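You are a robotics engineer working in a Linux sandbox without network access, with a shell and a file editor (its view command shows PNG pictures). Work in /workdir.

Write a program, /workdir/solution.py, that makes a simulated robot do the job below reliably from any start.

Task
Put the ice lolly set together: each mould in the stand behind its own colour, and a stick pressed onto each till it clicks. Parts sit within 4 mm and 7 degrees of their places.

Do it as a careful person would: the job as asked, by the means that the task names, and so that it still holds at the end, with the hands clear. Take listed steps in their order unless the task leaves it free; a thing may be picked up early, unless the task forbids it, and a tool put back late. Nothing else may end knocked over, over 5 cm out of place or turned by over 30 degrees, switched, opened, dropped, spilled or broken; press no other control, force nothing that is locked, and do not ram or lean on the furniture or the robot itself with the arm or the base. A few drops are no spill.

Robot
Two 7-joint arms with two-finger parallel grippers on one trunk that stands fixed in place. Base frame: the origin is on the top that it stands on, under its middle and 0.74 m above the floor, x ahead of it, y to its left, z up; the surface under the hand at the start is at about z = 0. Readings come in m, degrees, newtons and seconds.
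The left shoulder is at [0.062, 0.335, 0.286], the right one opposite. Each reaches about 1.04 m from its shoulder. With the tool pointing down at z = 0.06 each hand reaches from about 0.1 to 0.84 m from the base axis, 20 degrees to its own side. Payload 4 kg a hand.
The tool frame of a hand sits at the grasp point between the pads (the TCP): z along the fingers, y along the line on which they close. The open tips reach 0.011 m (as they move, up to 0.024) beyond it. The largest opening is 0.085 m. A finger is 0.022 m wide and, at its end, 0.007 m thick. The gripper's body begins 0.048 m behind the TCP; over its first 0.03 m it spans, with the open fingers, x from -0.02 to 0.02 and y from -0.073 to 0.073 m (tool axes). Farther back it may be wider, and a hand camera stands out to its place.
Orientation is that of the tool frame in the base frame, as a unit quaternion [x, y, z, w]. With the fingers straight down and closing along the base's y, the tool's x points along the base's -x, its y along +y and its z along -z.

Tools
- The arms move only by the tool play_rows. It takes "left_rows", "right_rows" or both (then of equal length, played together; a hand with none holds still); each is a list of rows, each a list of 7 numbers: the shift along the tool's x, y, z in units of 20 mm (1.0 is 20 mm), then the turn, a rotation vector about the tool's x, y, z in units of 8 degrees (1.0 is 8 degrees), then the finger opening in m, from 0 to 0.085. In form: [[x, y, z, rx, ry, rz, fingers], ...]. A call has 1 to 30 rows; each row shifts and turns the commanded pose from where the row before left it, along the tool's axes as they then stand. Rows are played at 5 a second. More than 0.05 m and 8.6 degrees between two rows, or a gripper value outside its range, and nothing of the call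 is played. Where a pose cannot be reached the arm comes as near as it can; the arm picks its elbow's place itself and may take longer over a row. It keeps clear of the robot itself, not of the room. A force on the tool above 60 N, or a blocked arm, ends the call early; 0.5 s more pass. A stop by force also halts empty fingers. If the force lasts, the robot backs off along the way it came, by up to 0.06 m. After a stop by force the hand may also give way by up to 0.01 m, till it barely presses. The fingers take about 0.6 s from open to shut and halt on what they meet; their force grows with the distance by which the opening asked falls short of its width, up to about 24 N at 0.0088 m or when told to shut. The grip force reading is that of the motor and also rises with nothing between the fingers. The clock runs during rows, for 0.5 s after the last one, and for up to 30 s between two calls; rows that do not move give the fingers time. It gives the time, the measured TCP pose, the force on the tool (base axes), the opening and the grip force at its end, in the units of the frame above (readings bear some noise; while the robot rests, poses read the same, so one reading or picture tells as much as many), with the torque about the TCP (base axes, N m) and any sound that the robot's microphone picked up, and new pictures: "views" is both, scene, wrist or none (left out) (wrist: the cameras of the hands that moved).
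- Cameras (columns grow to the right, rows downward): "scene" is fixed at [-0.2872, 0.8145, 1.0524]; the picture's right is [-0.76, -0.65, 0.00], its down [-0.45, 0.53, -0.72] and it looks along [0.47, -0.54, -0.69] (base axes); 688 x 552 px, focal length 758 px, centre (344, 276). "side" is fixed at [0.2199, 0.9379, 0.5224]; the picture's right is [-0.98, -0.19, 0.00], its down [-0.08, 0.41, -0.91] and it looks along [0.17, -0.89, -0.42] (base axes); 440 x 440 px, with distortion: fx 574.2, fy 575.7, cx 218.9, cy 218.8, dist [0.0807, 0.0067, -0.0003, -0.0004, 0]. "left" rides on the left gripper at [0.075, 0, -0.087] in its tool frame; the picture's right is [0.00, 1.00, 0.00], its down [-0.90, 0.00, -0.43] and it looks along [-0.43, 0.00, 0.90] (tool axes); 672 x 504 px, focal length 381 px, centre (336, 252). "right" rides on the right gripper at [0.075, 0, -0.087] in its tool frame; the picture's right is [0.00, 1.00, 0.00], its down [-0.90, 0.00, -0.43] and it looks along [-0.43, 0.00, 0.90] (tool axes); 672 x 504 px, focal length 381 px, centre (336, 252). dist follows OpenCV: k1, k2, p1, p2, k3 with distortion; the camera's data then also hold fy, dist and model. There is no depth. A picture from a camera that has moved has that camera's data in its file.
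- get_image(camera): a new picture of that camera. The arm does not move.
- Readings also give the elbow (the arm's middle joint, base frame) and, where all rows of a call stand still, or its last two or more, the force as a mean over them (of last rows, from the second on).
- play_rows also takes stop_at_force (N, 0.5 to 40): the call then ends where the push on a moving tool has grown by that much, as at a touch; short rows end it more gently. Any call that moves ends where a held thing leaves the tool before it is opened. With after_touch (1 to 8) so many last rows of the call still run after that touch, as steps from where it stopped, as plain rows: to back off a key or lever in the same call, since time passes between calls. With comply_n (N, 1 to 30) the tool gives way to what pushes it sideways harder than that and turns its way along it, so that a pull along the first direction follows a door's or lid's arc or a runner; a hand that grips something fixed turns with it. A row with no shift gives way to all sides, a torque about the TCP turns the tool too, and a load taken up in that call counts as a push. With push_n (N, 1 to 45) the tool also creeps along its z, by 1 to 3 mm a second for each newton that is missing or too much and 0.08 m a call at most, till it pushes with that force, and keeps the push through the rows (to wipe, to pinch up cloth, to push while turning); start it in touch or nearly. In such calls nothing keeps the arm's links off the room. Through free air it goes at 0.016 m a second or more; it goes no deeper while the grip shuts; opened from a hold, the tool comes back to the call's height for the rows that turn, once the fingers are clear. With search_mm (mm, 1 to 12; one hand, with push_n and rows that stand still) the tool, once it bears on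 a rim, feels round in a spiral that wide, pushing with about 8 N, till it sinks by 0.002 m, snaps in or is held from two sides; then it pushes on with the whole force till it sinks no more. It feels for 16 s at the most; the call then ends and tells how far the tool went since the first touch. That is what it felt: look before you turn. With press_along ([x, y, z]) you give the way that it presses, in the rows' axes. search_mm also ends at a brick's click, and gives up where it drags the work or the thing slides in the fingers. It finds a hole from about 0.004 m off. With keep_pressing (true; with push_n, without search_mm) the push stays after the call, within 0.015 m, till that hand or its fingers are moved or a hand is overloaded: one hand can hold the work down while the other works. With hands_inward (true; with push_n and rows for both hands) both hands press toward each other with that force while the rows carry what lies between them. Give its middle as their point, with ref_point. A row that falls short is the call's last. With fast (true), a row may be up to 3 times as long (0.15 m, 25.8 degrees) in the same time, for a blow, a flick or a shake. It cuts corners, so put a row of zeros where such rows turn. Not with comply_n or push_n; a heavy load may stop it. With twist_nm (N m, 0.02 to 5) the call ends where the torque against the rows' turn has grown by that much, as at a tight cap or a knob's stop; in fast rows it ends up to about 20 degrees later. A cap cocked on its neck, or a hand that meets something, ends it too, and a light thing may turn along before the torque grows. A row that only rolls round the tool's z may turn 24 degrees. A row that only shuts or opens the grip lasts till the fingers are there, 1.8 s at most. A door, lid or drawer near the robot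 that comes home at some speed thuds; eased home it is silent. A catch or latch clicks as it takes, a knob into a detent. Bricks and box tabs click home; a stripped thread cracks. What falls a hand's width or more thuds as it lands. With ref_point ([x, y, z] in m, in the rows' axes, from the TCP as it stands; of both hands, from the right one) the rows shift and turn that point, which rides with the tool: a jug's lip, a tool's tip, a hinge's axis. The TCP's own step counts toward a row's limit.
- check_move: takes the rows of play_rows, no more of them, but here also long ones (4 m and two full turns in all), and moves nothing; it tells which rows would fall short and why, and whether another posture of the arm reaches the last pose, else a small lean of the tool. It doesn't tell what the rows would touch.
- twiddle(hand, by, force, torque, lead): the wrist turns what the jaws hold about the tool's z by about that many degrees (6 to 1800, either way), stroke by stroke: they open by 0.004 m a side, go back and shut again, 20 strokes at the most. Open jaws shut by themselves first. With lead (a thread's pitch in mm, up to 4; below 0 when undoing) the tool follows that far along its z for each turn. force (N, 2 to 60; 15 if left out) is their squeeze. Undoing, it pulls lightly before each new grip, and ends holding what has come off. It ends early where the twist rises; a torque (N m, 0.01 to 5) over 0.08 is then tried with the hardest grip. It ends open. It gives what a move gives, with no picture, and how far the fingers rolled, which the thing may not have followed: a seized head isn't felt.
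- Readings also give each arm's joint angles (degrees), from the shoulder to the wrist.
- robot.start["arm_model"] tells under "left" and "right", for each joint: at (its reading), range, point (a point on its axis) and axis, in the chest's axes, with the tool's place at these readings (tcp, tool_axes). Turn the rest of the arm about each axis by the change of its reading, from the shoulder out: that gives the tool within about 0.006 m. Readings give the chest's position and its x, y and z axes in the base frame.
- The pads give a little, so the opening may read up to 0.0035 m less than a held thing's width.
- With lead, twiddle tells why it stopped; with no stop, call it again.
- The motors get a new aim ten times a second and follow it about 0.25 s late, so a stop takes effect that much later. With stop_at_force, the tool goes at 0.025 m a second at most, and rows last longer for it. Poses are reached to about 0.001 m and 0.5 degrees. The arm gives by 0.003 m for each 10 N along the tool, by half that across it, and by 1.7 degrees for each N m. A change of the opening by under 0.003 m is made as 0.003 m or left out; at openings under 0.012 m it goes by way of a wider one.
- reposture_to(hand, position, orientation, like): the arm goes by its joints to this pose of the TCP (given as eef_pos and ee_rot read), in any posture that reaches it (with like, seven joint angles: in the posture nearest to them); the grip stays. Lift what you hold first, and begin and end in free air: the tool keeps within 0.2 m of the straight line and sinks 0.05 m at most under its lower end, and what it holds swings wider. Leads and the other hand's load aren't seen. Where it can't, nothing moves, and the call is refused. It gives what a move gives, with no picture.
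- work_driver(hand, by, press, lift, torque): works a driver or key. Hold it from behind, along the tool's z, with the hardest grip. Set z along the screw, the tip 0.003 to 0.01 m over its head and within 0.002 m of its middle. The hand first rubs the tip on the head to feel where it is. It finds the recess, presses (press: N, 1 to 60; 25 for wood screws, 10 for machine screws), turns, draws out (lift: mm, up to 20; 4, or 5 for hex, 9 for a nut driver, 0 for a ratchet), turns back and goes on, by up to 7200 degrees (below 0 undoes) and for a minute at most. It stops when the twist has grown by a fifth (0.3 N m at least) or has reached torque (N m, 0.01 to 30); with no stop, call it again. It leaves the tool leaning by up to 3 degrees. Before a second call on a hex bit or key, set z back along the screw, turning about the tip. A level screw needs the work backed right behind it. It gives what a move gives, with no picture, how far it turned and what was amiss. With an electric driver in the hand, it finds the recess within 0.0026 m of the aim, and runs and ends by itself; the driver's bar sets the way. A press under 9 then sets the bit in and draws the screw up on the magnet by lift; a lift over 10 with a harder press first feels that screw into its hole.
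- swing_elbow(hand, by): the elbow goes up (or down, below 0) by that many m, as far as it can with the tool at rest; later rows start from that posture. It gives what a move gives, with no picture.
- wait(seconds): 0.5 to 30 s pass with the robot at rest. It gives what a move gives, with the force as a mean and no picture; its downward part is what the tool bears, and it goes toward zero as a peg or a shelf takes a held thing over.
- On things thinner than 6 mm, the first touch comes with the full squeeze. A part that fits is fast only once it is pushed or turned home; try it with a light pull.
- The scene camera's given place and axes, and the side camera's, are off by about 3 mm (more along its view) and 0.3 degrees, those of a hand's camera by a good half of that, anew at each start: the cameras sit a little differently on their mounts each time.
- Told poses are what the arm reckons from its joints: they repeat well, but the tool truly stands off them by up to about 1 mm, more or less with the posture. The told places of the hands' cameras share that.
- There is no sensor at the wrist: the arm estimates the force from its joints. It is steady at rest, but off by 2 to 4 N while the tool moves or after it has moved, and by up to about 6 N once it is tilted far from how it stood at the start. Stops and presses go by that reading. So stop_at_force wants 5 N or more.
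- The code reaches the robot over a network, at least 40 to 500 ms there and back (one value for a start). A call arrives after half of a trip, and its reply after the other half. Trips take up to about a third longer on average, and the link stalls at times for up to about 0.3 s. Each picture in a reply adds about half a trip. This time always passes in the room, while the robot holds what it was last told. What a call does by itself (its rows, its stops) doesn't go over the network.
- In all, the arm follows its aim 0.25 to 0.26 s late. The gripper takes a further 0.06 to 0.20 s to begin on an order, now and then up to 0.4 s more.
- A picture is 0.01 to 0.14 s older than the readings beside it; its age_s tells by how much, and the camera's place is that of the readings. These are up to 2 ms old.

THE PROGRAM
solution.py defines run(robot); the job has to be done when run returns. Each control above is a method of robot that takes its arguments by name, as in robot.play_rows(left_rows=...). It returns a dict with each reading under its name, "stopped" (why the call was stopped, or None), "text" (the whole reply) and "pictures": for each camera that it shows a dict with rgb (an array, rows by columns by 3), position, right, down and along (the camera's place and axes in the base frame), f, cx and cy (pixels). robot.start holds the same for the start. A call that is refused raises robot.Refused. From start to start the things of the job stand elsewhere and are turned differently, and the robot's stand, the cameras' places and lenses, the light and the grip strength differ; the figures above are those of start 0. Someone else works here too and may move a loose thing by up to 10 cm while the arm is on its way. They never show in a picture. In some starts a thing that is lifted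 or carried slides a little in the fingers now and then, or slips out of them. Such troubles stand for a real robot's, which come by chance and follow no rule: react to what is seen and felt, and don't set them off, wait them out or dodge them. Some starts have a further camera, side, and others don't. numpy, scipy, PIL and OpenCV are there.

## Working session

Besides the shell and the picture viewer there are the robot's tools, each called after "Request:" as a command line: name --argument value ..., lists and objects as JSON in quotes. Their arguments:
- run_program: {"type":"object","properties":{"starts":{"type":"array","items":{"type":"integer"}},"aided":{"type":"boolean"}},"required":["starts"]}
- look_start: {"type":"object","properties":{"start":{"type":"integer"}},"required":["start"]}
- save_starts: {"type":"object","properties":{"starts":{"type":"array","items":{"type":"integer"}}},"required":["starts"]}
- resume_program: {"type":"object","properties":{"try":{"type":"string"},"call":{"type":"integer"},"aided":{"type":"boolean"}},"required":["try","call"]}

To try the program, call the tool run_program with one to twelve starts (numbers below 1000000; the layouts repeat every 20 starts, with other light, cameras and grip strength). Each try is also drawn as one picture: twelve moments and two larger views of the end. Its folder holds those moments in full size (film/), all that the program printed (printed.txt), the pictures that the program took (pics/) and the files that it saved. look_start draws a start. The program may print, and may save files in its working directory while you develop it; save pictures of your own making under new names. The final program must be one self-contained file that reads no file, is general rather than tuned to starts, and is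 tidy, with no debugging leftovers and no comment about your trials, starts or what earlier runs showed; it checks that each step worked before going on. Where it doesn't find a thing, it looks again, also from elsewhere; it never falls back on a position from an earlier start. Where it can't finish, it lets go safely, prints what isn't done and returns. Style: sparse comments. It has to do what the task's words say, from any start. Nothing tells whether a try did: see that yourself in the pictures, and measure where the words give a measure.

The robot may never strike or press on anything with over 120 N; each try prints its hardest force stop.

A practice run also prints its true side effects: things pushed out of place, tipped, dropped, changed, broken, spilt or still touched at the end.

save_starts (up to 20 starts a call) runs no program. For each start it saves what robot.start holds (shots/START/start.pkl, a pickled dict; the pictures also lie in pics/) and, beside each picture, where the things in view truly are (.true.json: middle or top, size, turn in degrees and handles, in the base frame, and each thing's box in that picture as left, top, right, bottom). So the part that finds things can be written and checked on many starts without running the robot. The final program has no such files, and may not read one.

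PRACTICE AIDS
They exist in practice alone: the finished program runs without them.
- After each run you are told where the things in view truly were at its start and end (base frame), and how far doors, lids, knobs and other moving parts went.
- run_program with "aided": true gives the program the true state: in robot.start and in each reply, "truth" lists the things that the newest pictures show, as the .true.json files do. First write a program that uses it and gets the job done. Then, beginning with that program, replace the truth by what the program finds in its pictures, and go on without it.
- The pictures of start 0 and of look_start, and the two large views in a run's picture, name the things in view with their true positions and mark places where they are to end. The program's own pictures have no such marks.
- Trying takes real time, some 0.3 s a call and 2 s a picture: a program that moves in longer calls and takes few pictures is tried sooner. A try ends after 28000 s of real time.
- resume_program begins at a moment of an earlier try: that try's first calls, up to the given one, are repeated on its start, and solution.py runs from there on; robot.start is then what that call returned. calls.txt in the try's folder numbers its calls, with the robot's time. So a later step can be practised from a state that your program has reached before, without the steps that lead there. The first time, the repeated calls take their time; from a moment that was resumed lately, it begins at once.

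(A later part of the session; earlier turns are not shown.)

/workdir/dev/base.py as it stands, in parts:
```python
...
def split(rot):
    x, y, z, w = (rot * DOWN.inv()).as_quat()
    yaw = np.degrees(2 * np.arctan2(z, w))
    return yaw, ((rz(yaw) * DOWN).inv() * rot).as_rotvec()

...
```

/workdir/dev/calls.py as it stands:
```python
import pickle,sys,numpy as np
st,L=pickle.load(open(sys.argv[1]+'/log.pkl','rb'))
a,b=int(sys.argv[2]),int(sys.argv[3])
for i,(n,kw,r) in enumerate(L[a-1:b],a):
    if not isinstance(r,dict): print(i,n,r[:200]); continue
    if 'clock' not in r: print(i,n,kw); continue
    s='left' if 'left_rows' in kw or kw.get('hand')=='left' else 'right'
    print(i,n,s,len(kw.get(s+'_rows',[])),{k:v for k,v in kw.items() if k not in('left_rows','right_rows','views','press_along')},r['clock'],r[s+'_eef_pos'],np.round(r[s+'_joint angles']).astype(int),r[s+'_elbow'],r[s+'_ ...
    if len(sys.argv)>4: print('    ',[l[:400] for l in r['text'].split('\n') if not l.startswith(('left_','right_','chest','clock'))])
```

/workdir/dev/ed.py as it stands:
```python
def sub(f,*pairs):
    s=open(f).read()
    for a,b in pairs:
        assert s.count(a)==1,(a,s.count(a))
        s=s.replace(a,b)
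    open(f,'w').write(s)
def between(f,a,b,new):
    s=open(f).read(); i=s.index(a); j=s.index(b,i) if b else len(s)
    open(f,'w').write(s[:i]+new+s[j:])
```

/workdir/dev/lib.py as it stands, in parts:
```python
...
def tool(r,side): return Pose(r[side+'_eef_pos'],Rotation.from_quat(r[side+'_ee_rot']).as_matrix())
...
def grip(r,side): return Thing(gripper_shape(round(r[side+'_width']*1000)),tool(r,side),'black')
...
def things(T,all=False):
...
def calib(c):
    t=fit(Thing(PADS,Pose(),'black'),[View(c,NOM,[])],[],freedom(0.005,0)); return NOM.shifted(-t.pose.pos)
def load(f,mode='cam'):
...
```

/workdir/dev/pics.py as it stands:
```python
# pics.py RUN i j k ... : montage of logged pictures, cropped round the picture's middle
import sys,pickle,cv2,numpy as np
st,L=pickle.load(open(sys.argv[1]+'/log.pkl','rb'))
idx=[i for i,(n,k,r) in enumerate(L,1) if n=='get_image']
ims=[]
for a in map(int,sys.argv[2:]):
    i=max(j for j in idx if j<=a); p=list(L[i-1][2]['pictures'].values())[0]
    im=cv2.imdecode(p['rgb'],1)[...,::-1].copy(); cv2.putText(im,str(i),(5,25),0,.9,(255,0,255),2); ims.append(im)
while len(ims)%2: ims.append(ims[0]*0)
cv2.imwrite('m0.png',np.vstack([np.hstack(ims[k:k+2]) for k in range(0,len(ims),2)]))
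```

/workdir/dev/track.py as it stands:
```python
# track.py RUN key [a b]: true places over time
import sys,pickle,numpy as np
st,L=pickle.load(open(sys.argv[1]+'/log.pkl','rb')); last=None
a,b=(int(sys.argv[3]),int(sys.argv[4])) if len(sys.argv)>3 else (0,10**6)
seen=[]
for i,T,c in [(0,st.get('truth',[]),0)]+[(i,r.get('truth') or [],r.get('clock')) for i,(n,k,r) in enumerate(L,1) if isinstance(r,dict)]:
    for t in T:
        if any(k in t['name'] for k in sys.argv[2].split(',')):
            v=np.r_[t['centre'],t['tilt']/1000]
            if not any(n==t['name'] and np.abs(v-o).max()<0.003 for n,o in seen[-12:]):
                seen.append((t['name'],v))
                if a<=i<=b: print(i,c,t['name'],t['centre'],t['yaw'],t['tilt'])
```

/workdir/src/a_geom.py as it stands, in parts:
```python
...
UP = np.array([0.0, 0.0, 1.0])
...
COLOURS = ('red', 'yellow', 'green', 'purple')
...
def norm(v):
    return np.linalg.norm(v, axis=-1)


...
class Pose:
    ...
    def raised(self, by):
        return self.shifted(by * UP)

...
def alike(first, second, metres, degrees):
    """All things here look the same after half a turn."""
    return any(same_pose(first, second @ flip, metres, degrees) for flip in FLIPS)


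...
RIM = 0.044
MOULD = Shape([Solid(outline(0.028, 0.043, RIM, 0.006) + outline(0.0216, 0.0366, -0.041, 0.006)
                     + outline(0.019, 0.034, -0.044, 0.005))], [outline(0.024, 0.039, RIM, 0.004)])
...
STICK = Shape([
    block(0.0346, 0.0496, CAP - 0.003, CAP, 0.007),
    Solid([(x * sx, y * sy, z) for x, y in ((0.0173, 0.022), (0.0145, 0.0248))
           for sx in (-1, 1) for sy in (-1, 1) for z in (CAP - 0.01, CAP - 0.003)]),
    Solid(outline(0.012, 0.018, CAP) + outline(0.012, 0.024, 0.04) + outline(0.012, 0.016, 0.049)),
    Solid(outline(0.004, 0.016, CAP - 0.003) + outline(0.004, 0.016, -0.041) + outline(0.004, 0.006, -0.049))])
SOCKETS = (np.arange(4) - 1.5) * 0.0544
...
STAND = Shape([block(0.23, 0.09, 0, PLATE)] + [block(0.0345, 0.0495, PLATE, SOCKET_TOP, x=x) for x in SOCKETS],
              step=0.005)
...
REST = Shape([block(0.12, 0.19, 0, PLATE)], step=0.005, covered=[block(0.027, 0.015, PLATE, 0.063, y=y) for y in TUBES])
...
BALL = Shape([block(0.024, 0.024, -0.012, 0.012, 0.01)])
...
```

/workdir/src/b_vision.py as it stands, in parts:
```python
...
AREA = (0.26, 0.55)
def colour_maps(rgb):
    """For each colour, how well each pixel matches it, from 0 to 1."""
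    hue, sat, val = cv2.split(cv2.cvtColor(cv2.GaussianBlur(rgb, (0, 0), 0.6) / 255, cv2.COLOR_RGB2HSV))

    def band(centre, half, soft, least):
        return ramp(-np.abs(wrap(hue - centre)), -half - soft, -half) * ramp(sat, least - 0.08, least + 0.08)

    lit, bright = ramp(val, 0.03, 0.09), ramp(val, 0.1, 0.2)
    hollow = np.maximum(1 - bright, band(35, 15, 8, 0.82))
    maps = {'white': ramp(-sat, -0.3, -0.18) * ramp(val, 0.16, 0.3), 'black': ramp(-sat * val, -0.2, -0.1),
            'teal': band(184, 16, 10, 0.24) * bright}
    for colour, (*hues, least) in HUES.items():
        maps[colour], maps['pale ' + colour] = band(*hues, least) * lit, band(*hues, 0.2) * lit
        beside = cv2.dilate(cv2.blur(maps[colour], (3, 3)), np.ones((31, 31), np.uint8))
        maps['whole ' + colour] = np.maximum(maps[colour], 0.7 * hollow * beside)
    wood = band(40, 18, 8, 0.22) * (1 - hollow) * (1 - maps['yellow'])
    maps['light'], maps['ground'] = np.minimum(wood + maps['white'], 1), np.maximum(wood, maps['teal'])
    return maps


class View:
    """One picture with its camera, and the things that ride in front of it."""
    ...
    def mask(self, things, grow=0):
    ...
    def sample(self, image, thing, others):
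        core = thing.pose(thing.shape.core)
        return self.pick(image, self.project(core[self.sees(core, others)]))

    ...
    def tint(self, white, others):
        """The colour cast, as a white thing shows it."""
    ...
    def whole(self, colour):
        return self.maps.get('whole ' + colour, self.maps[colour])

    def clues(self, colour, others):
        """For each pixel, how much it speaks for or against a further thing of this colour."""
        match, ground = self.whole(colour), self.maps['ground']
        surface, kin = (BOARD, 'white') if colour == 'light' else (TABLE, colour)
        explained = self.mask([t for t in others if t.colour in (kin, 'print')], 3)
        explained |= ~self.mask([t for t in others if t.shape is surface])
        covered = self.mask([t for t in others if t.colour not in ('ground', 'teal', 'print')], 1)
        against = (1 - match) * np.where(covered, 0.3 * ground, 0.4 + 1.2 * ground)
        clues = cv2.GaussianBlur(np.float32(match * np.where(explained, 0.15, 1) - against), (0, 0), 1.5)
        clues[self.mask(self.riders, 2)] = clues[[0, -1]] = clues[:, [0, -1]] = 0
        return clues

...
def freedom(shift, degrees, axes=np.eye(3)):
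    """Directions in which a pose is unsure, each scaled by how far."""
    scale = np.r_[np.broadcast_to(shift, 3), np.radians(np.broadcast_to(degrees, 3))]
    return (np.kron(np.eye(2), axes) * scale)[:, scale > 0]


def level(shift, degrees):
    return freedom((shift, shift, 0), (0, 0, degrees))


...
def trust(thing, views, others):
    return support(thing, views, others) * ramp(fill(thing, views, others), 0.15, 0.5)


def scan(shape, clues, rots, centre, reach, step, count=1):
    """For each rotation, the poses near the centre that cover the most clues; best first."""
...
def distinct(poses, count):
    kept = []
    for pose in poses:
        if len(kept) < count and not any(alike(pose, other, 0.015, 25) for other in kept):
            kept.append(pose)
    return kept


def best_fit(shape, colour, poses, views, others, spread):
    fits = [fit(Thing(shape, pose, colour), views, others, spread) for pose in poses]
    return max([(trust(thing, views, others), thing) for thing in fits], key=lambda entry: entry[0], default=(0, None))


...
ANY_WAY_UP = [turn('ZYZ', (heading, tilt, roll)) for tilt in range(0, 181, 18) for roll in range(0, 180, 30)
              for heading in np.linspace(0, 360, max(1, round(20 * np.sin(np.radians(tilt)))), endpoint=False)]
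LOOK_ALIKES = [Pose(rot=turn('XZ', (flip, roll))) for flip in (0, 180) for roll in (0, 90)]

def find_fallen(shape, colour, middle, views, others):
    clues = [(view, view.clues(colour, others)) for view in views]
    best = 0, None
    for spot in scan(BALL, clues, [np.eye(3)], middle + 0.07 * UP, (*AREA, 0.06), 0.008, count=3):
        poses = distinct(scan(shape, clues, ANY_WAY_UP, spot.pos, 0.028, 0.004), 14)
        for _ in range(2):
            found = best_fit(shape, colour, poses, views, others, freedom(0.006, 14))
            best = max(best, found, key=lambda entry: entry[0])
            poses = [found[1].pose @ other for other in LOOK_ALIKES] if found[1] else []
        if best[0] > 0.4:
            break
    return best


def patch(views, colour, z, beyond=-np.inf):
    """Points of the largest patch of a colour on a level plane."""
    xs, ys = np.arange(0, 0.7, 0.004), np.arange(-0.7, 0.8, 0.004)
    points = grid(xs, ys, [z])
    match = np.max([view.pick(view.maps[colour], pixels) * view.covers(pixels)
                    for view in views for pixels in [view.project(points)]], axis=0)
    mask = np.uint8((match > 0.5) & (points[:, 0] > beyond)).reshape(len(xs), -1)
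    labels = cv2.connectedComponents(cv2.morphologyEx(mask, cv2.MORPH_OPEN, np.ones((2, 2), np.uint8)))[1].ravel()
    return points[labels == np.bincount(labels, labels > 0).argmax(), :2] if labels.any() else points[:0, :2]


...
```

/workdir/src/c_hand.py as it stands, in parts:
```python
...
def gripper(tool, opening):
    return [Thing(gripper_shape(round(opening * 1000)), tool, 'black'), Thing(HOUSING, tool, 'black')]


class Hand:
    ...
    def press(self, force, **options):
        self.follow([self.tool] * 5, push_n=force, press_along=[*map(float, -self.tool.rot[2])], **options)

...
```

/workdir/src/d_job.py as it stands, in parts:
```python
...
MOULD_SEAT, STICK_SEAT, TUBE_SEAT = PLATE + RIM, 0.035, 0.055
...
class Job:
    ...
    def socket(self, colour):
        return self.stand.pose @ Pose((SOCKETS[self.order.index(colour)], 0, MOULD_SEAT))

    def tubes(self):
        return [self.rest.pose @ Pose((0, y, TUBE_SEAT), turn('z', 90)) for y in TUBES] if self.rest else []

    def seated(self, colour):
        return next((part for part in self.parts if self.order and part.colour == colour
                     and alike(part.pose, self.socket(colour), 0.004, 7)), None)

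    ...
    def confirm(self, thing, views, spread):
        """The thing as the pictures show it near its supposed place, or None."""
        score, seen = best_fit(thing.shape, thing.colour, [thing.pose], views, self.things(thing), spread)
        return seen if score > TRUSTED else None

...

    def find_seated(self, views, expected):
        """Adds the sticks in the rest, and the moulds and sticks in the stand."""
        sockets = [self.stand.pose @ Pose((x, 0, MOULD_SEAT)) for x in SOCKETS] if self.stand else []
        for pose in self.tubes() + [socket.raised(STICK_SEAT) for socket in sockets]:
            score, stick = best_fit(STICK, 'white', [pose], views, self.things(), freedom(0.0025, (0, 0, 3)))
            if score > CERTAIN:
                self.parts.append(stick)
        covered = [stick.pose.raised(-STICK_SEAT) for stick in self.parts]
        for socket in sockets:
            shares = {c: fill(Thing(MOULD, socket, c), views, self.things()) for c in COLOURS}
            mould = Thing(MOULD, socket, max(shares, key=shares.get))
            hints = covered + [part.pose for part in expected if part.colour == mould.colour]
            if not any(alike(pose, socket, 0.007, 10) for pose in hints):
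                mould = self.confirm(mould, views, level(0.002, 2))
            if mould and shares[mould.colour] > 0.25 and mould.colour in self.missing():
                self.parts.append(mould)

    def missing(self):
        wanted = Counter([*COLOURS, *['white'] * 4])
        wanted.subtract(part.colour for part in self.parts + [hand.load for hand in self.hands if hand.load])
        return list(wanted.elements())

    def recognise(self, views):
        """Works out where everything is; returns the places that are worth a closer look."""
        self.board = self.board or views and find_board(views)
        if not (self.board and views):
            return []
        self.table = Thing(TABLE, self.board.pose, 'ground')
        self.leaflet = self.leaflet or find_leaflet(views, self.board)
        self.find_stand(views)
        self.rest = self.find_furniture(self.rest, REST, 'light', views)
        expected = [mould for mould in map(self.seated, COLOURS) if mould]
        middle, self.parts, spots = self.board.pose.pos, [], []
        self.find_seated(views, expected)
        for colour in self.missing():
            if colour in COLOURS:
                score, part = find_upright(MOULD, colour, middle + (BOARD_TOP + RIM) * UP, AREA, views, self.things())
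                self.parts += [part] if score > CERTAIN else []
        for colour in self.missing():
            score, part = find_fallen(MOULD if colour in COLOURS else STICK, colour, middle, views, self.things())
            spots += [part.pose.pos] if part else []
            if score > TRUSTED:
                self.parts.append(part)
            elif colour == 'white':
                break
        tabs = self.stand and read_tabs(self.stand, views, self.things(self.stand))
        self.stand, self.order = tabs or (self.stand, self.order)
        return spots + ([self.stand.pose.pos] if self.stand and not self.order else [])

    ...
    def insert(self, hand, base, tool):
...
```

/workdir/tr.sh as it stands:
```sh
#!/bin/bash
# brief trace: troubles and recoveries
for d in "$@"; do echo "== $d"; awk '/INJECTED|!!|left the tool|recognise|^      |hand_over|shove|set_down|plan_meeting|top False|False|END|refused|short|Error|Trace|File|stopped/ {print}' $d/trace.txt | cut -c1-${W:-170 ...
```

```bash
cd /workdir && mkdir -p cache && cat > dev/mkcache.py <<'E'
# cache/RUN.pkl: the surveys of a harness run: list of (list of recognise sizes, list of shots)
exec(open('dev/lib.py').read())
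import re
for d in sys.argv[1:]:
    calls=[(int(a),int(b)) for a,b in re.findall(r'\[(\d+)\] recognise \S+ views (\d+)',open(d+'/trace.txt').read())]
    st,L=pickle.load(open(d+'/log.pkl','rb')); last=st; M={}; S={}
    for i,(n,kw,r) in enumerate(L,1):
        if not isinstance(r,dict): continue
        if 'clock' in r: last=r
        if n=='get_image':
            s=kw['camera']; c=r['pictures'][s]; o='right' if s=='left' else 'left'
            if s not in M: M[s]=calib({**c,'rgb':cv2.imdecode(c['rgb'],1)})
            cam_=tool(last,s)@M[s]
            S[i]=dict(i=i,side=s,pic=c,cam=(cam_.pos,cam_.rot),truth=r.get('truth',[]),r={k:v for k,v in last.items() if k.endswith(('_eef_pos','_ee_rot','_width'))})
    out=[]
    for n,k in calls:
        ids=[i for i in S if i<=n][-k:]
        if out and out[-1][1][0]['i']==ids[0]: out[-1]=(out[-1][0]+[k],[S[i] for i in ids])
        else: out.append(([k],[S[i] for i in ids]))
    pickle.dump(({k:v for k,v in st.items() if k not in('pictures','text')},out),open('cache/'+os.path.basename(d)+'.pkl','wb'))
E
python dev/mkcache.py runs/010* runs/014* runs/017* runs/018*; du -sh cache; df -h . | tail -1
cat > dev/cachelib.py <<'E'
exec(open('dev/lib.py').read())
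def mk(s,tint):
    o='right' if s['side']=='left' else 'left'; r=s['r']
    v=View({**s['pic'],'rgb':np.minimum(cv2.imdecode(s['pic']['rgb'],1)/tint[s['side']],255)},Pose(*s['cam']),[grip(r,s['side']),*gripper(tool(r,o),r[o+'_width'])])
    v.side,v.truth,v.i=s['side'],s['truth'],s['i']; return v
def truths(V):
    T={}
    for v in V:
        for t in v.truth:
            if 'mould' in t['name'] or t['name']=='lolly stick': T[(t['name'],*np.round(t['centre'],2))]=t
    return list(T.values())
E
cat > dev/satstat.py <<'E'
exec(open('dev/cachelib.py').read())
for f in sorted(glob.glob('cache/*.pkl')):
    st,S=pickle.load(open(f,'rb')); tint={'left':np.ones(3),'right':np.ones(3)}; row=[]
    for k in range(2):
        R={'light':[],'white':[]}; V=[mk(s,tint) for s in S[0][1][:4]]
        for v in V:
            T=things(v.truth); wood=1-0*v.maps['white']
            hsv=cv2.cvtColor(cv2.GaussianBlur(v.rgb,(0,0),0.6)/255,cv2.COLOR_RGB2HSV)
            for t in T:
                if t.shape is REST: R['light']+=list(v.sample(hsv[...,1],t,[o for o in T if o is not t]))
                if t.shape is STICK: R['white']+=list(v.sample(hsv[...,1],t,[o for o in T if o is not t]))
        row.append(f"rest {np.percentile(R['light'],[10,50]).round(2)} stick {np.percentile(R['white'],[50,75]).round(2)}")
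        for v in V[2:]:
            T=things(v.truth); stand=[t for t in T if t.shape is STAND][0]
            tint[v.side]=np.clip(v.tint(stand,[o for o in T if o is not stand]),.88,1.12)
    print(f[15:18],*row)
E
python dev/satstat.py
```

```text
603M	cache
/dev/vda        252G  5.2G   76G   7% /
102 rest [0.22 0.37] stick [0.03 0.04] rest [0.21 0.37] stick [0.01 0.03]
103 rest [0.3  0.41] stick [0.09 0.11] rest [0.25 0.36] stick [0.02 0.04]
105 rest [0.27 0.4 ] stick [0.04 0.09] rest [0.25 0.38] stick [0.03 0.07]
106 rest [0.18 0.31] stick [0.03 0.07] rest [0.2  0.31] stick [0.02 0.04]
107 rest [0.21 0.34] stick [0.06 0.07] rest [0.24 0.35] stick [0.03 0.04]
108 rest [0.28 0.38] stick [0.03 0.06] rest [0.27 0.38] stick [0.03 0.05]
109 rest [0.19 0.29] stick [0.04 0.06] rest [0.22 0.32] stick [0.02 0.03]
110 rest [0.24 0.38] stick [0.04 0.07] rest [0.2  0.34] stick [0.03 0.04]
111 rest [0.3  0.43] stick [0.07 0.13] rest [0.24 0.39] stick [0.04 0.07]
112 rest [0.24 0.38] stick [0.06 0.1 ] rest [0.18 0.33] stick [0.04 0.05]
113 rest [0.21 0.33] stick [0.02 0.06] rest [0.21 0.35] stick [0.01 0.03]
114 rest [0.25 0.37] stick [0.02 0.06] rest [0.22 0.35] stick [0.03 0.04]
115 rest [0.35 0.49] stick [0.17 0.21] rest [0.26 0.41] stick [0.02 0.06]
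116 rest [0.26 0.41] stick [0.03 0.07] rest [0.26 0.41] stick [0.02 0.06]
100 rest [0.26 0.36] stick [0.03 0.05] rest [0.26 0.36] stick [0.02 0.03]
101 rest [0.19 0.31] stick [0.03 0.05] rest [0.2  0.33] stick [0.02 0.03]
104 rest [0.21 0.35] stick [0.03 0.04] rest [0.23 0.37] stick [0.02 0.04]
117 rest [0.18 0.31] stick [0.01 0.02] rest [0.18 0.31] stick [0.01 0.02]
118 rest [0.27 0.41] stick [0.03 0.07] rest [0.25 0.39] stick [0.03 0.05]
119 rest [0.28 0.42] stick [0.06 0.11] rest [0.25 0.39] stick [0.02 0.07]
135 rest [0.2  0.35] stick [0.02 0.04] rest [0.2  0.35] stick [0.02 0.04]
140 rest [0.3  0.43] stick [0.05 0.09] rest [0.25 0.39] stick [0.04 0.06]
141 rest [0.23 0.35] stick [0.03 0.06] rest [0.22 0.33] stick [0.02 0.04]
142 rest [0.17 0.35] stick [0.03 0.06] rest [0.17 0.35] stick [0.02 0.04]
143 rest [0.21 0.36] stick [0.04 0.06] rest [0.2  0.35] stick [0.03 0.04]
144 rest [0.28 0.41] stick [0.06 0.09] rest [0.25 0.38] stick [0.02 0.06]
145 rest [0.21 0.39] stick [0.05 0.09] rest [0.19 0.36] stick [0.02 0.05]
146 rest [0.24 0.35] stick [0.02 0.06] rest [0.21 0.33] stick [0.03 0.04]
147 rest [0.2  0.33] stick [0.02 0.06] rest [0.18 0.32] stick [0.02 0.04]
148 rest [0.09 0.28] stick [0.09 0.16] rest [0.17 0.31] stick [0.04 0.06]
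149 rest [0.23 0.36] stick [0.02 0.03] rest [0.23 0.35] stick [0.01 0.03]
```

```bash
cd /workdir && rm -rf src_v3 && cp -r src src_v3 && python - <<'E'
import sys; sys.path.insert(0,'dev')
from ed import sub,between
sub('src/b_vision.py',
('''            'teal': band(184, 16, 10, 0.24) * bright}
''','''            'teal': band(184, 16, 10, 0.24) * bright, 'pale wood': band(40, 18, 8, 0.13)}
'''),
('''        match, ground = self.whole(colour), self.maps['ground']
''','''        match, ground = self.whole(colour), self.maps['ground']
        if colour == 'white':
            match = match * (1 - self.maps['pale wood'] * self.mask([t for t in others if t.shape is REST], 3))
'''))
between('src/b_vision.py','def find_fallen','def patch','''def find_fallen(shape, colour, guesses, middle, nooks, views, others):
    """Tries the guessed poses, then the likeliest spots, then the nooks where a part blends in."""
    best = best_fit(shape, colour, guesses, views, others, freedom(0.003, 7))
    clues = [(view, view.clues(colour, others)) for view in views]
    likely = scan(BALL, clues, [np.eye(3)], middle + 0.07 * UP, (*AREA, 0.06), 0.008, count=3)
    for spot in likely + nooks:
        if best[0] > 0.4:
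            break
        poses = distinct(scan(shape, clues, ANY_WAY_UP, spot.pos, 0.028, 0.004), 14)
        for _ in range(2):
            found = best_fit(shape, colour, poses, views, others, freedom(0.006, 14))
            best = max(best, found, key=lambda entry: entry[0])
            poses = [found[1].pose @ other for other in LOOK_ALIKES] if found[1] else []
    return best


''')
sub('src/d_job.py',
('''    def tubes(self):
''','''    def sockets(self):
        return [self.stand.pose @ Pose((x, 0, MOULD_SEAT)) for x in SOCKETS] if self.stand else []

    def tubes(self):
'''),
('''        return self.stand.pose @ Pose((SOCKETS[self.order.index(colour)], 0, MOULD_SEAT))
''','''        return self.sockets()[self.order.index(colour)]
'''),
('''    def find_seated(self, views, expected):
        """Adds the sticks in the rest, and the moulds and sticks in the stand."""
        sockets = [self.stand.pose @ Pose((x, 0, MOULD_SEAT)) for x in SOCKETS] if self.stand else []
        for pose in self.tubes() + [socket.raised(STICK_SEAT) for socket in sockets]:
''','''    def find_seated(self, views, before):
        """Adds the sticks in the rest, and the moulds and sticks in the stand."""
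        for pose in self.tubes() + [socket.raised(STICK_SEAT) for socket in self.sockets()]:
'''),
('''        for socket in sockets:
            shares''','''        for socket in self.sockets():
            shares'''),
('''            hints = covered + [part.pose for part in expected if part.colour == mould.colour]
            if not any(alike(pose, socket, 0.007, 10) for pose in hints):
                mould = self.confirm(mould, views, level(0.002, 2))
            if mould and shares[mould.colour] > 0.25 and mould.colour in self.missing():
                self.parts.append(mould)
''','''            hints = covered + [part.pose for part in before if part.colour == mould.colour]
            expected = any(alike(pose, socket, 0.007, 10) for pose in hints)
            if shares[mould.colour] > (0.08 if expected else 0.25) and mould.colour in self.missing():
                mould = mould if expected else self.confirm(mould, views, level(0.002, 2))
                self.parts += [mould] if mould else []
'''),
('''        expected = [mould for mould in map(self.seated, COLOURS) if mould]
        middle, self.parts, spots = self.board.pose.pos, [], []
        self.find_seated(views, expected)
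''','''        middle, before, self.parts, spots = self.board.pose.pos, self.parts, [], []
        self.find_seated(views, before)
'''),
('''            score, part = find_fallen(MOULD if colour in COLOURS else STICK, colour, middle, views, self.things())
''','''            guesses = [old.pose for old in before if old.colour == colour
                       and all(norm(old.pose.pos - new.pose.pos) > 0.015 for new in self.parts)]
            nooks = [socket.raised(RIM) for socket in self.sockets() if colour == 'white']
            shape = MOULD if colour in COLOURS else STICK
            score, part = find_fallen(shape, colour, guesses, middle, nooks, views, self.things())
'''))
E
cat > dev/eval.py <<'E'
# offline check of the cached surveys
exec(open('dev/cachelib.py').read())
for f in sys.argv[1:]:
    st,S=pickle.load(open(f,'rb'))
    class R: start=st
    j=Job(R); tint={'left':np.ones(3),'right':np.ones(3)}
    for sizes,shots in S:
        if '147' in f and shots[0]['i']>230: break
        V=[mk(s,tint) for s in shots[:10]]
        if j.order:
            T=truths(V[:4])
            for t in things(T):
                if t.shape is MOULD and t.pose.pos[2]>0.055 and not j.seated(t.colour): j.parts=[p for p in j.parts if p.colour!=t.colour]+[t]
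        for k in [k for k in sizes if k<=10]:
            T=truths(V[:k]); t0=time.process_time(); spots=j.recognise(V[:k]); out=[]
            for t in T:
                if t['centre'][2]>0.14 or t['centre'][2]<-0.1: continue
                col=t['name'].split()[0].replace('lolly','white')
                p=min([p for p in j.parts if p.colour==col],key=lambda p:norm(p.pose.pos-t['centre']),default=None)
                e=norm(p.pose.pos-t['centre'])*1e3 if p else 999
                if e>5 or abs(p.pose.tilt-t['tilt'])>8: out.append(f"{col} t{t['tilt']} {t['centre']}: "+(f"{e:.1f}mm t{p.pose.tilt:.0f} s{trust(p,V[:k],j.things(p)):.2f}" if e<30 else 'MISSED'+(' (spot)' if any(norm(s-t['centre'])<0.06 for s in spots) else '')))
                elif t['tilt']>4: out.append(f"ok{trust(p,V[:k],j.things(p)):.2f}")
            for p in j.parts:
                if min(norm(p.pose.pos-t['centre']) for t in T)>0.03: out.append(f'FALSE {p.colour} {p.pose.pos} {trust(p,V[:k],j.things(p)):.2f}')
            if out: print(f[15:18],f'[{V[k-1].i}] {k}v {time.process_time()-t0:.0f}s',' | '.join(out),flush=True)
        for side in tint:
            v=[v for v in V if v.side==side]
            if v and j.stand: tint[side]=np.clip(tint[side]*v[-1].tint(j.stand,j.things(j.stand)),.88,1.12)
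E
export OMP_NUM_THREADS=1 OPENBLAS_NUM_THREADS=1
(python dev/eval.py cache/018*14[1-6]* > /tmp/e1.txt 2>&1 &  python dev/eval.py cache/018*14[079]* > /tmp/e2.txt 2>&1; wait); cat /tmp/e1.txt /tmp/e2.txt | cut -c1-220
```

```text
141 [87] 4v 5s ok0.55
141 [93] 7v 4s ok0.56
141 [149] 4v 5s ok0.53
141 [155] 7v 4s ok0.53
141 [201] 4v 3s ok0.53
141 [207] 7v 4s ok0.53
142 [59] 4v 5s ok0.54
142 [68] 7v 6s ok0.53
142 [184] 3v 8s yellow t88 [0.34, 0.281, 0.028]: 15.3mm t89 s0.41 | white t80 [0.406, 0.251, 0.035]: 11.5mm t81 s0.43 | white t0 [0.228, 0.059, 0.092]: 6.0mm t0 s0.51
142 [191] 6v 4s ok0.53 | ok0.41
142 [198] 9v 6s ok0.58 | ok0.48
142 [218] 4v 6s ok0.51 | ok0.52
142 [224] 7v 4s ok0.51 | ok0.47
142 [231] 10v 5s ok0.54 | ok0.51
142 [250] 4v 7s ok0.50 | ok0.47
142 [257] 7v 5s ok0.59 | ok0.52
142 [264] 10v 6s ok0.61 | ok0.54
142 [309] 4v 5s ok0.52
142 [316] 7v 4s ok0.54
143 [27] 4v 6s ok0.66
143 [34] 7v 6s ok0.63
143 [151] 4v 5s ok0.49
143 [157] 7v 4s ok0.52
143 [173] 4v 4s ok0.55
143 [179] 7v 4s ok0.52
144 [42] 4v 5s ok0.60
144 [51] 7v 6s ok0.61
146 [56] 4v 5s ok0.51
146 [58] 5v 4s ok0.54
146 [70] 4v 3s ok0.45
146 [72] 5v 4s ok0.49
146 [85] 4v 3s ok0.49
146 [87] 5v 4s ok0.51
146 [209] 4v 5s white t19 [0.402, 0.043, 0.096]: 12.9mm t162 s0.40
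146 [217] 7v 8s ok0.41
146 [254] 4v 7s FALSE white [0.2376 0.0744 0.0243] 0.49
140 [32] 4v 5s ok0.44
140 [42] 7v 6s ok0.42
140 [60] 4v 6s yellow t88 [0.23, 0.178, 0.021]: MISSED (spot)
140 [107] 4v 8s ok0.39
140 [117] 7v 9s ok0.45
140 [160] 4v 5s ok0.47
140 [166] 7v 6s ok0.51
147 [74] 4v 5s ok0.55
147 [81] 7v 5s ok0.55
147 [114] 4v 5s ok0.50
147 [121] 7v 4s ok0.45
147 [170] 4v 21s ok0.55 | FALSE white [0.3531 0.0656 0.0437] 0.33
147 [176] 7v 25s ok0.51 | FALSE white [ 0.2673 -0.2102  0.0398] 0.32
147 [182] 10v 32s ok0.51
149 [41] 4v 6s ok0.61
149 [49] 7v 6s ok0.53
149 [123] 4v 4s ok0.52
149 [125] 5v 3s ok0.52
149 [214] 4v 5s ok0.52
149 [220] 7v 4s ok0.53
```

```bash
cd /workdir && W=210 ./tr.sh runs/018_start140 | sed -n 3,32p; python dev/track.py runs/018_start140 yellow,purple 40 110; W=170 ./tr.sh runs/018_start142 | sed -n 12,48p
```

```text
   INJECTED DROP
   [19] play_rows the held thing left the tool {}
  !! [19] go Trouble('a part slipped out of the fingers')
  [32] recognise 4.5s views 4 spots 1 order rygp [0.46, 0.46, 0.59, 0.64, 0.4, 0.46, 0.47, 0.46, 0.02, 0.15, 0.08, 0.08, 0.0, 0.0, 0.0, 0.0, 0.46, 0.0, 0.47, 0.46, 0.44, 0.43]
      yellow (0.2270,0.1980,0.0300) yaw -100 tilt 89 err [3. 1. 2.] tilt 88 parts 8
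  [42] recognise 7.6s views 7 spots 1 order rygp [0.48, 0.48, 0.58, 0.63, 0.4, 0.46, 0.47, 0.46, 0.01, 0.19, 0.12, 0.09, 0.0, 0.0, 0.0, 0.0, 0.51, 0.0, 0.46, 0.46, 0.43, 0.43]
      yellow (0.2242,0.1973,0.0281) yaw -102 tilt 89 err [0.2 0.3 0.1] tilt 88 parts 8
142s [42] pick yellow left w 0.024 cost 2.3 top False lean 16 open 0.046
  [48] plan_meeting 2.7s (0.3500,0.1200,0.2000) yaw -90 tilt 118
168s [48] hand_over left
   INJECTED DROP
   [49] play_rows the held thing left the tool {}
  !! [49] go Trouble('a part slipped out of the fingers')
  [60] recognise 6.6s views 4 spots 0 order rygp [0.46, 0.46, 0.59, 0.64, 0.38, 0.44, 0.45, 0.44, 0.02, 0.15, 0.08, 0.08, 0.0, 0.0, 0.0, 0.0, 0.47, 0.0, 0.48, 0.48, 0.0, 0.0, 0.0, 0.0, 0.0, 0.0] parts 7
  [81] recognise 15.5s views 12 spots 1 order rygp [0.46, 0.46, 0.55, 0.61, 0.37, 0.42, 0.43, 0.41, 0.02, 0.12, 0.13, 0.14, 0.0, 0.0, 0.0, 0.0, 0.48, 0.0, 0.48, 0.46, 0.42, 0.42]
      yellow (0.2315,0.1788,0.0226) yaw 165 tilt 88 err [1.5 0.8 1.6] tilt 88 parts 8
  [90] recognise 18.6s views 15 spots 1 order rygp [0.47, 0.47, 0.55, 0.6, 0.37, 0.42, 0.43, 0.41, 0.01, 0.11, 0.1, 0.09, 0.0, 0.0, 0.0, 0.0, 0.48, 0.0, 0.47, 0.45, 0.41, 0.41]
      yellow (0.2303,0.1778,0.0203) yaw 168 tilt 88 err [ 0.3 -0.2 -0.7] tilt 88 parts 8
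319s [90] pick yellow left w 0.039 cost 2.6 top False lean 17 open 0.061
  !! [93] refresh Trouble('a thing is not where it was')
  [107] recognise 8.2s views 4 spots 1 order rygp [0.0, 0.43, 0.42, 0.6, 0.67, 0.42, 0.43, 0.47, 0.46, 0.02, 0.14, 0.08, 0.08, 0.0, 0.0, 0.0, 0.0, 0.47, 0.0, 0.51, 0.46, 0.34, 0.39, 0.0, 0.0, 0.0, 0.0]
      yellow (0.2543,0.1988,0.0213) yaw -31 tilt 88 err [0.3 0.8 0.3] tilt 88 parts 8
  [117] recognise 6.7s views 7 spots 1 order rygp [0.48, 0.48, 0.59, 0.65, 0.42, 0.43, 0.47, 0.46, 0.01, 0.08, 0.13, 0.07, 0.0, 0.0, 0.0, 0.0, 0.5, 0.0, 0.47, 0.48, 0.45, 0.45]
      yellow (0.2541,0.1973,0.0210) yaw 169 tilt 88 err [ 0.1 -0.7  0. ] tilt 88 parts 8
435s [117] pick yellow left w 0.040 cost 2.9 top False lean 17 open 0.062
  [123] plan_meeting 2.0s (0.3500,0.1200,0.2000) yaw -90 tilt 112
460s [123] hand_over left
  [134] hand_over 0.3s [-42   0 -17  98   0  82  25] [ 28  19 -11 113 -49  35  -1]
   INJECTED DROP
   [151] play_rows the held thing left the tool {}
49 175.0 yellow lolly mould [0.23, 0.178, 0.021] 166.0 88
92 349.9 yellow lolly mould [0.254, 0.198, 0.021] 167.0 88
197s [74] hand_over right
  [87] hand_over 0.6s [-62   1 -37  98   0  81  25] [-26  48   0 124 -57  82 -26]
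   [124] play_rows stopped in row 5 (right hand): it sank and bears again, or is held fro {'heard': 'snap'}
   INJECTED DROP
   [134] play_rows the held thing left the tool {}
  !! [134] go Trouble('a part slipped out of the fingers')
  [143] recognise 1.7s views 4 spots 0 order rygp [0.36, 0.44, 0.56, 0.59, 0.47, 0.01, 0.51, 0.5, 0.48, 0.0, 0.03, 0.06] parts 8
   INJECTED DROP
   [150] play_rows the held thing left the tool {}
  !! [150] go Trouble('a part slipped out of the fingers')
  [160] recognise 4.6s views 4 spots 1 order rygp [0.36, 0.45, 0.6, 0.62, 0.48, 0.03, 0.0, 0.52, 0.38, 0.11, 0.04, 0.05, 0.15, 0.16, 0.46, 0.46] parts 8
  [168] recognise 5.5s views 7 spots 1 order rygp [0.36, 0.47, 0.46, 0.47, 0.47, 0.02, 0.0, 0.52, 0.39, 0.1, 0.04, 0.02, 0.45, 0.44] parts 8
  !! [175] refresh Trouble('a thing is not where it was')
   INJECTED DROP
   [176] play_rows the held thing left the tool {}
  !! [176] go Trouble('a part slipped out of the fingers')
  [184] recognise 7.1s views 3 spots 2 order rygp [0.1, 0.41, 0.45, 0.61, 0.64, 0.52, 0.02, 0.0, 0.52, 0.48, 0.14, 0.04, 0.06, 0.0, 0.0, 0.32, 0.32, 0.37, 0.38, 0.37, 0.3
      yellow (0.3433,0.2726,0.0404) yaw 66 tilt 89 err [ 3.3 -8.4 12.4] tilt 88
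      white (0.4069,0.2444,0.0443) yaw 79 tilt 81 err [ 0.9 -6.6  9.3] tilt 80 parts 8
  [191] recognise 7.1s views 6 spots 2 order rygp [0.39, 0.45, 0.61, 0.64, 0.52, 0.02, 0.0, 0.52, 0.44, 0.08, 0.0, 0.01, 0.0, 0.0, 0.51, 0.51, 0.43, 0.43]
      yellow (0.3407,0.2807,0.0301) yaw 66 tilt 88 err [ 0.7 -0.3  2.1] tilt 88
      white (0.4056,0.2502,0.0365) yaw 78 tilt 80 err [-0.4 -0.8  1.5] tilt 80 parts 8
  [198] recognise 9.3s views 9 spots 2 order rygp [0.39, 0.46, 0.61, 0.64, 0.52, 0.02, 0.0, 0.52, 0.45, 0.06, 0.0, 0.0, 0.0, 0.0, 0.57, 0.57, 0.48, 0.48]
      yellow (0.3407,0.2806,0.0299) yaw 66 tilt 88 err [ 0.7 -0.4  1.9] tilt 88
      white (0.4057,0.2500,0.0362) yaw 77 tilt 80 err [-0.3 -1.   1.2] tilt 80 parts 8
513s [198] pick yellow left w 0.024 cost 2.0 top False lean 13 open 0.046
  [205] plan_meeting 0.0s None
544s [205] set_down left
  [218] recognise 5.5s views 4 spots 2 order rygp [0.4, 0.47, 0.63, 0.66, 0.49, 0.03, 0.0, 0.54, 0.5, 0.12, 0.05, 0.06, 0.0, 0.0, 0.48, 0.48, 0.15, 0.16, 0.52, 0.52]
      yellow (0.3183,0.3582,0.0288) yaw 63 tilt 88 err [-0.7 -1.8  0.8] tilt 88
      white (0.3834,0.3278,0.0318) yaw 66 tilt 85 err [-1.6 -0.2 -1.2] tilt 85 parts 8
  [224] recognise 7.2s views 7 spots 2 order rygp [0.4, 0.44, 0.63, 0.66, 0.49, 0.03, 0.0, 0.54, 0.5, 0.12, 0.04, 0.05, 0.0, 0.0, 0.49, 0.49, 0.47, 0.47]
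      yellow (0.3199,0.3592,0.0299) yaw 66 tilt 88 err [ 0.9 -0.8  1.9] tilt 88
      white (0.3846,0.3279,0.0343) yaw 63 tilt 84 err [-0.4 -0.1  1.3] tilt 85 parts 8
  [231] recognise 10.0s views 10 spots 2 order rygp [0.39, 0.44, 0.63, 0.66, 0.49, 0.03, 0.0, 0.54, 0.49, 0.11, 0.04, 0.03, 0.0, 0.0, 0.52, 0.52, 0.51, 0.5]
      yellow (0.3199,0.3590,0.0297) yaw 66 tilt 88 err [ 0.9 -1.   1.7] tilt 88
      white (0.3846,0.3278,0.0341) yaw 64 tilt 85 err [-0.4 -0.2  1.1] tilt 85 parts 8
```

```bash
cd /workdir && python dev/track.py runs/018_start142 'lolly stick',yellow 125 176; python dev/calls.py runs/018_start142 148 151 | cut -c1-190;  awk '/\[(29[0-9]|3[0-9][0-9])\]/' runs/018_start142/trace.txt | grep -v "plan_pick\|recognise" | cut -c1-150 | head -40; cat > dev/touch.py <<'E'
import sys,pickle,re,numpy as np
for d in sys.argv[1:]:
    st,L=pickle.load(open(d+'/log.pkl','rb')); out=[]
    for m in re.finditer(r'\[(\d+)\] seat_stick \S+ (\w+) dz \[(.*)\]',open(d+'/trace.txt').read()):
        n=int(m[1]); dz=float(m[3].split()[2]); s='left' if 'left_rows' in L[n-1][1] else 'right'
        i=max(i for i in range(n) if 'stop_at_force' in L[i][1])
        out.append(round((L[i][2][s+'_eef_pos'][2]-L[n-1][2][s+'_eef_pos'][2])*1e3+dz))
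    print(d[-3:],out,end='; ')
E
python dev/touch.py runs/014* runs/017* runs/018*
```

```text
150 372.3 lolly stick [0.279, 0.076, 0.133] 14.0 3
174 439.1 yellow lolly mould [0.277, 0.076, 0.129] 21.0 3
174 439.1 lolly stick [0.22, -0.21, 0.063] 0.0 0
174 439.1 lolly stick [0.278, 0.074, 0.206] 17.0 0
176 444.2 yellow lolly mould [0.34, 0.281, 0.028] 65.0 88
176 444.2 lolly stick [0.406, 0.251, 0.035] 67.0 80
176 444.2 lolly stick [0.36, -0.21, 0.063] 0.0 0
148 play_rows right 12 {'stop_at_force': 8} 365.8 [0.2665, -0.2105, 0.1062] [  0  17 -36 139  21  28  40] [0.177, -0.337, 0.6901] [1.0, -0.6, 0.6] 0.0344 
149 play_rows right 1 {} 366.9 [0.2665, -0.2105, 0.1063] [  0  17 -36 139  21  28  40] [0.177, -0.337, 0.6901] [1.1, -0.6, 0.6] 0.0118 
150 play_rows right 19 {} 372.3 [0.2804, 0.0739, 0.2502] [ 31  32 -50  86  25  74  25] [0.2511, -0.226, 0.646] [-0.6, -1.4, -0.8] 0.0 the held thing left the tool
151 play_rows right 24 {} 377.7 [0.3383, -0.4604, 0.3486] [-30   0  -4  99   0  81  25] [0.0549, -0.3329, 0.7071] [-0.1, 0.6, -0.7] 0.03 
  [290] seat_mould 0.0s True dz [-0.  -0.4  1.1]
  [293] place 0.9s [0.51, 0.59, 0.76] err [ 0.1 -0.1 -0. ] tilt 0 dyaw 0.6 [ 44  18 -11 120   9  43 -77]
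803s [293] pick white right w 0.004 cost 3.0 top False lean 6 open 0.026
  !! [298] refresh Trouble('a thing is not where it was')
874s [316] pick white left w 0.050 cost 2.0 top False lean 2 open 0.072
  [318] refresh 0.0s white [0.52] err [-0.5  0.3  1.9] tilt 107
  [321] pick 0.1s w 0.05 [ 40  42  -5 102   7  38  -2]
  [321] plan_meeting 1.4s (0.3500,-0.0800,0.2000) yaw 35 tilt 138
894s [321] hand_over left
  [323] measure_load 0.1s [-1.4 -0.   5.7] [0.42, 0.49] err [1.  1.2 2.9] tilt 69
  [325] refresh 0.0s white [0.47] err [ 0.7 -1.1  1. ] tilt 69
  [331] hand_over 0.4s [-39   0 -14  99   0  81  26] [-11  37   3 126 -64  77  52]
919s [331] place white right
  [333] measure_load 0.1s [-0.5 -0.2 39.7] [0.44, 0.46] err [0.3 0.4 0.9] tilt 0 dyaw -0.5
  [333] refresh 0.0s yellow [0.68] err [-0.5  0.3 -0. ] tilt 0 dyaw 0.1
  [336] measure_load 0.1s [-0.4 -0.2 39.8] [0.46, 0.48] err [-0.1  0.3  0.6] tilt 0 dyaw -0.0
  [336] refresh 0.0s yellow [0.61] err [-0.4  0.1 -0. ] tilt 0 dyaw 0.3
   [339] play_rows stopped in row 5 (right hand): it sank and bears again, or is held fro {'heard': 'snap'}
  [339] seat_stick 0.0s True dz [2.2 1.6 1. ] snap
  [342] place 0.5s [0.51] err [-0.4 -0.9  0. ] tilt 0 dyaw -0.7 [ 51  28 -16  92   8  61  38]
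939s [342] pick white right w 0.012 cost 0.0 top True lean 0 open 0.034
  [344] refresh 0.0s white [0.44] err [0.1 0.6 2.5] tilt 0 dyaw 0.3
  [347] pick 0.1s w 0.0118 [ 18  21  -5 126   3  33  65]
948s [347] place white right
  [349] measure_load 0.1s [-1.4 -0.1 42.4] [0.43, 0.47] err [ 0.3 -0.6 -0.2] tilt 1 dyaw -0.2
  [349] refresh 0.0s green [0.69] err [-0.1 -0.1 -0. ] tilt 0 dyaw 0.2
  [352] measure_load 0.1s [-1.  -0.1 41.6] [0.44, 0.45] err [-0.6 -0.1  1.3] tilt 0 dyaw 0.2
  [352] refresh 0.0s green [0.65] err [-0.3 -0.3 -0. ] tilt 0 dyaw 0.1
   [355] play_rows stopped in row 5 (right hand): it sank and bears again, or is held fro {'heard': 'snap'}
  [355] seat_stick 0.0s True dz [1.7 1.  0.9] snap
  [358] place 0.5s [0.48] err [-1.3 -0.3  0. ] tilt 0 dyaw 0.1 [ 47  33 -17  84  10  64  41]
969s [358] pick white left w 0.012 cost 0.0 top True lean 0 open 0.034
  [364] refresh 0.0s white [0.53] err [-0.3 -1.   3. ] tilt 0 dyaw 0.7
  [367] pick 0.2s w 0.0118 [ 49  55 -50  76  43  68 -13]
994s [367] place white left
  [369] measure_load 0.1s [-0.6  0.1 42. ] [0.42, 0.47] err [ 0.5 -0.8  1. ] tilt 1 dyaw -0.2
  [369] refresh 0.0s purple [0.64] err [-0.3  0.3 -0. ] tilt 0 dyaw -0.6
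  [372] measure_load 0.1s [-0.5  0.1 42. ] [0.42, 0.43] err [-0.5 -0.5  1.8] tilt 0 dyaw 0.2
  [372] refresh 0.0s purple [0.58] err [-0.6  0.1 -0. ] tilt 0 dyaw -0.3
   [375] play_rows stopped in row 5 (left hand): it sank and bears again, or is held from {'heard': 'snap'}
109 [4, 4, 6, 4]; 110 [4, 6, 6, 6]; 111 [6, 5, 5, 5]; 112 [5, 5, 5, 5]; 113 [8, 5]; 114 [5, 6, 4, 5]; 115 []; 116 [6, 5, 5, 5]; 100 [5, 5, 5, 6]; 101 [6, 5, 5, 5]; 104 [6, 4, 6, 4]; 117 [4, 6, 6, 5]; 118 [5, 6, 5, 3]; 119 [5, 6, 6, 5]; 135 [5, 6, 5, 5]; 140 [6, 6, 6, 6]; 141 [5, 6, 6]; 142 [5, 5, 6, 4]; 143 [6, 5, 6, 7]; 144 [4, 5, 4, 4]; 145 [6, 6, 5, 5]; 146 [6, 5, 5, 9]; 147 [44, 7, 4]; 148 [5, 6, 5, 1]; 149 [5, 5, 4, 7]; 
```

```bash
cd /workdir && cat src/a_geom.py src/b_vision.py src/c_hand.py > solution.py && cat >> solution.py <<'E'

def run(robot):
    r = {'arm_model': {'left': {'point': [[0.06, 0.33, -0.1283]]}}, **robot.start}
    h = Hand(robot, 'left', r); h.opening = 0.0
    def say(t): print(t, h.tool.pos.round(4), r['left_force'], h.heard, [x['centre'] for x in r.get('truth') or [] if abs(x['centre'][1] - 0.086) < 0.01])
    say('start')
    for f in (6, 10, 15, 20, 30):
        h.press(f); say(f)
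    h.press(30, search_mm=3); say('search')
E
sed -n 236,240p runs/018_start147/calls.txt
```

```text
236 749.7 s get_image
237 750.8 s play_rows
238 753.1 s play_rows
239 754.3 s play_rows
240 754.3 s get_image
```

Request:
resume_program --try "runs/018_start147" --call 238 --aided true

```text
start 147: the program ran to its end; ended at 778 s after 6 calls; force stops 0; side effects: lolly stick2 on the floor; lolly stick1 is still touched; picture: runs/019_start147/film.png
truly, at the start (base frame, m): lolly stand middle [0.323, 0.005, 0.031], turned -88.0 degrees; red lolly mould middle [0.368, 0.316, 0.052], turned -88.0 degrees; yellow lolly mould middle [0.262, 0.203, 0.052], turned -88.0 degrees; green lolly mould middle [0.254, 0.303, 0.052], turned -88.0 degrees; purple lolly mould middle [0.376, 0.216, 0.052], turned -88.0 degrees; lolly stick middle [0.261, -0.257, 0.063], turned 2.0 degrees; lolly stick middle [0.307, -0.256, 0.063], turned 2.0 degrees; lolly stick middle [0.354, -0.255, 0.063], turned 2.0 degrees; lolly stick middle [0.401, -0.253, 0.063], turned 2.0 degrees; lolly set leaflet middle [0.593, 0.132, 0.133], turned -89.0 degrees; stick rest middle [0.331, -0.255, 0.039], turned -88.0 degrees; teal prep board middle [0.323, 0.005, 0.004], turned -88.0 degrees
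truly, at the end (base frame, m): lolly stand middle [0.324, 0.005, 0.031], turned -88.0 degrees; red lolly mould middle [0.32, 0.086, 0.057], turned -87.0 degrees; yellow lolly mould middle [0.322, 0.032, 0.057], turned -88.0 degrees; green lolly mould middle [0.325, -0.022, 0.057], turned -88.0 degrees; purple lolly mould middle [0.326, -0.076, 0.057], turned -88.0 degrees; lolly stick middle [0.26, -0.257, 0.063], turned 2.0 degrees; lolly stick middle [0.32, 0.086, 0.092], turned 93.0 degrees; lolly stick middle [0.811, -0.994, -0.72], turned -63.0 degrees; lolly stick middle [0.4, -0.253, 0.063], turned 2.0 degrees; teal prep board middle [0.323, 0.005, 0.004], turned -88.0 degrees; lolly set leaflet middle [0.593, 0.132, 0.133], turned -89.0 degrees; stick rest middle [0.33, -0.255, 0.039], turned -88.0 degrees
start [0.3187 0.0857 0.1821] [1.0, -0.8, 2.5]  [[0.32, 0.085, 0.059], [0.32, 0.086, 0.135]]
6 [0.3184 0.086  0.1795] [1.9, -2.0, 4.2]  [[0.32, 0.086, 0.057], [0.32, 0.086, 0.132]]
10 [0.3183 0.0859 0.1722] [-0.6, -2.0, 4.3]  [[0.32, 0.086, 0.057], [0.32, 0.086, 0.125]]
15 [0.3181 0.0859 0.1587] [0.0, -0.7, 3.6]  [[0.32, 0.086, 0.057], [0.319, 0.086, 0.111]]
20 [0.3189 0.0855 0.1426] [0.3, -0.3, 9.8]  [[0.32, 0.086, 0.057], [0.32, 0.085, 0.095]]
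30 [0.3201 0.085  0.1386] [-0.5, 1.8, 29.7] snap [[0.32, 0.085, 0.057], [0.32, 0.085, 0.092]]
search [0.3192 0.0869 0.1384] [1.7, -3.9, 10.4] snap [[0.32, 0.086, 0.057], [0.32, 0.086, 0.092]]
```

```bash
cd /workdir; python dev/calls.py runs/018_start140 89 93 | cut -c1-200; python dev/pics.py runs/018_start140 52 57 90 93
```

```text
89 play_rows left 20 {} 319.2 [0.2404, 0.2228, 0.2092] [-79 -45 -59 131 -37  79 -41] [-0.006, 0.0381, 0.582] [-1.0, -0.5, -0.1] 0.0853 
90 get_image {'camera': 'left'}
91 play_rows left 20 {} 344.1 [0.3401, 0.4602, 0.3499] [-61   1 -36  98   0  81  25] [0.055, 0.335, 0.7068] [-0.1, 0.3, -0.7] 0.0613 
92 play_rows left 24 {} 349.9 [0.2693, 0.1715, 0.0885] [ -5  37 -48 123  24  48 -45] [0.3079, 0.3569, 0.6248] [0.8, 0.3, 1.3] 0.0613 
93 get_image {'camera': 'left'}
```

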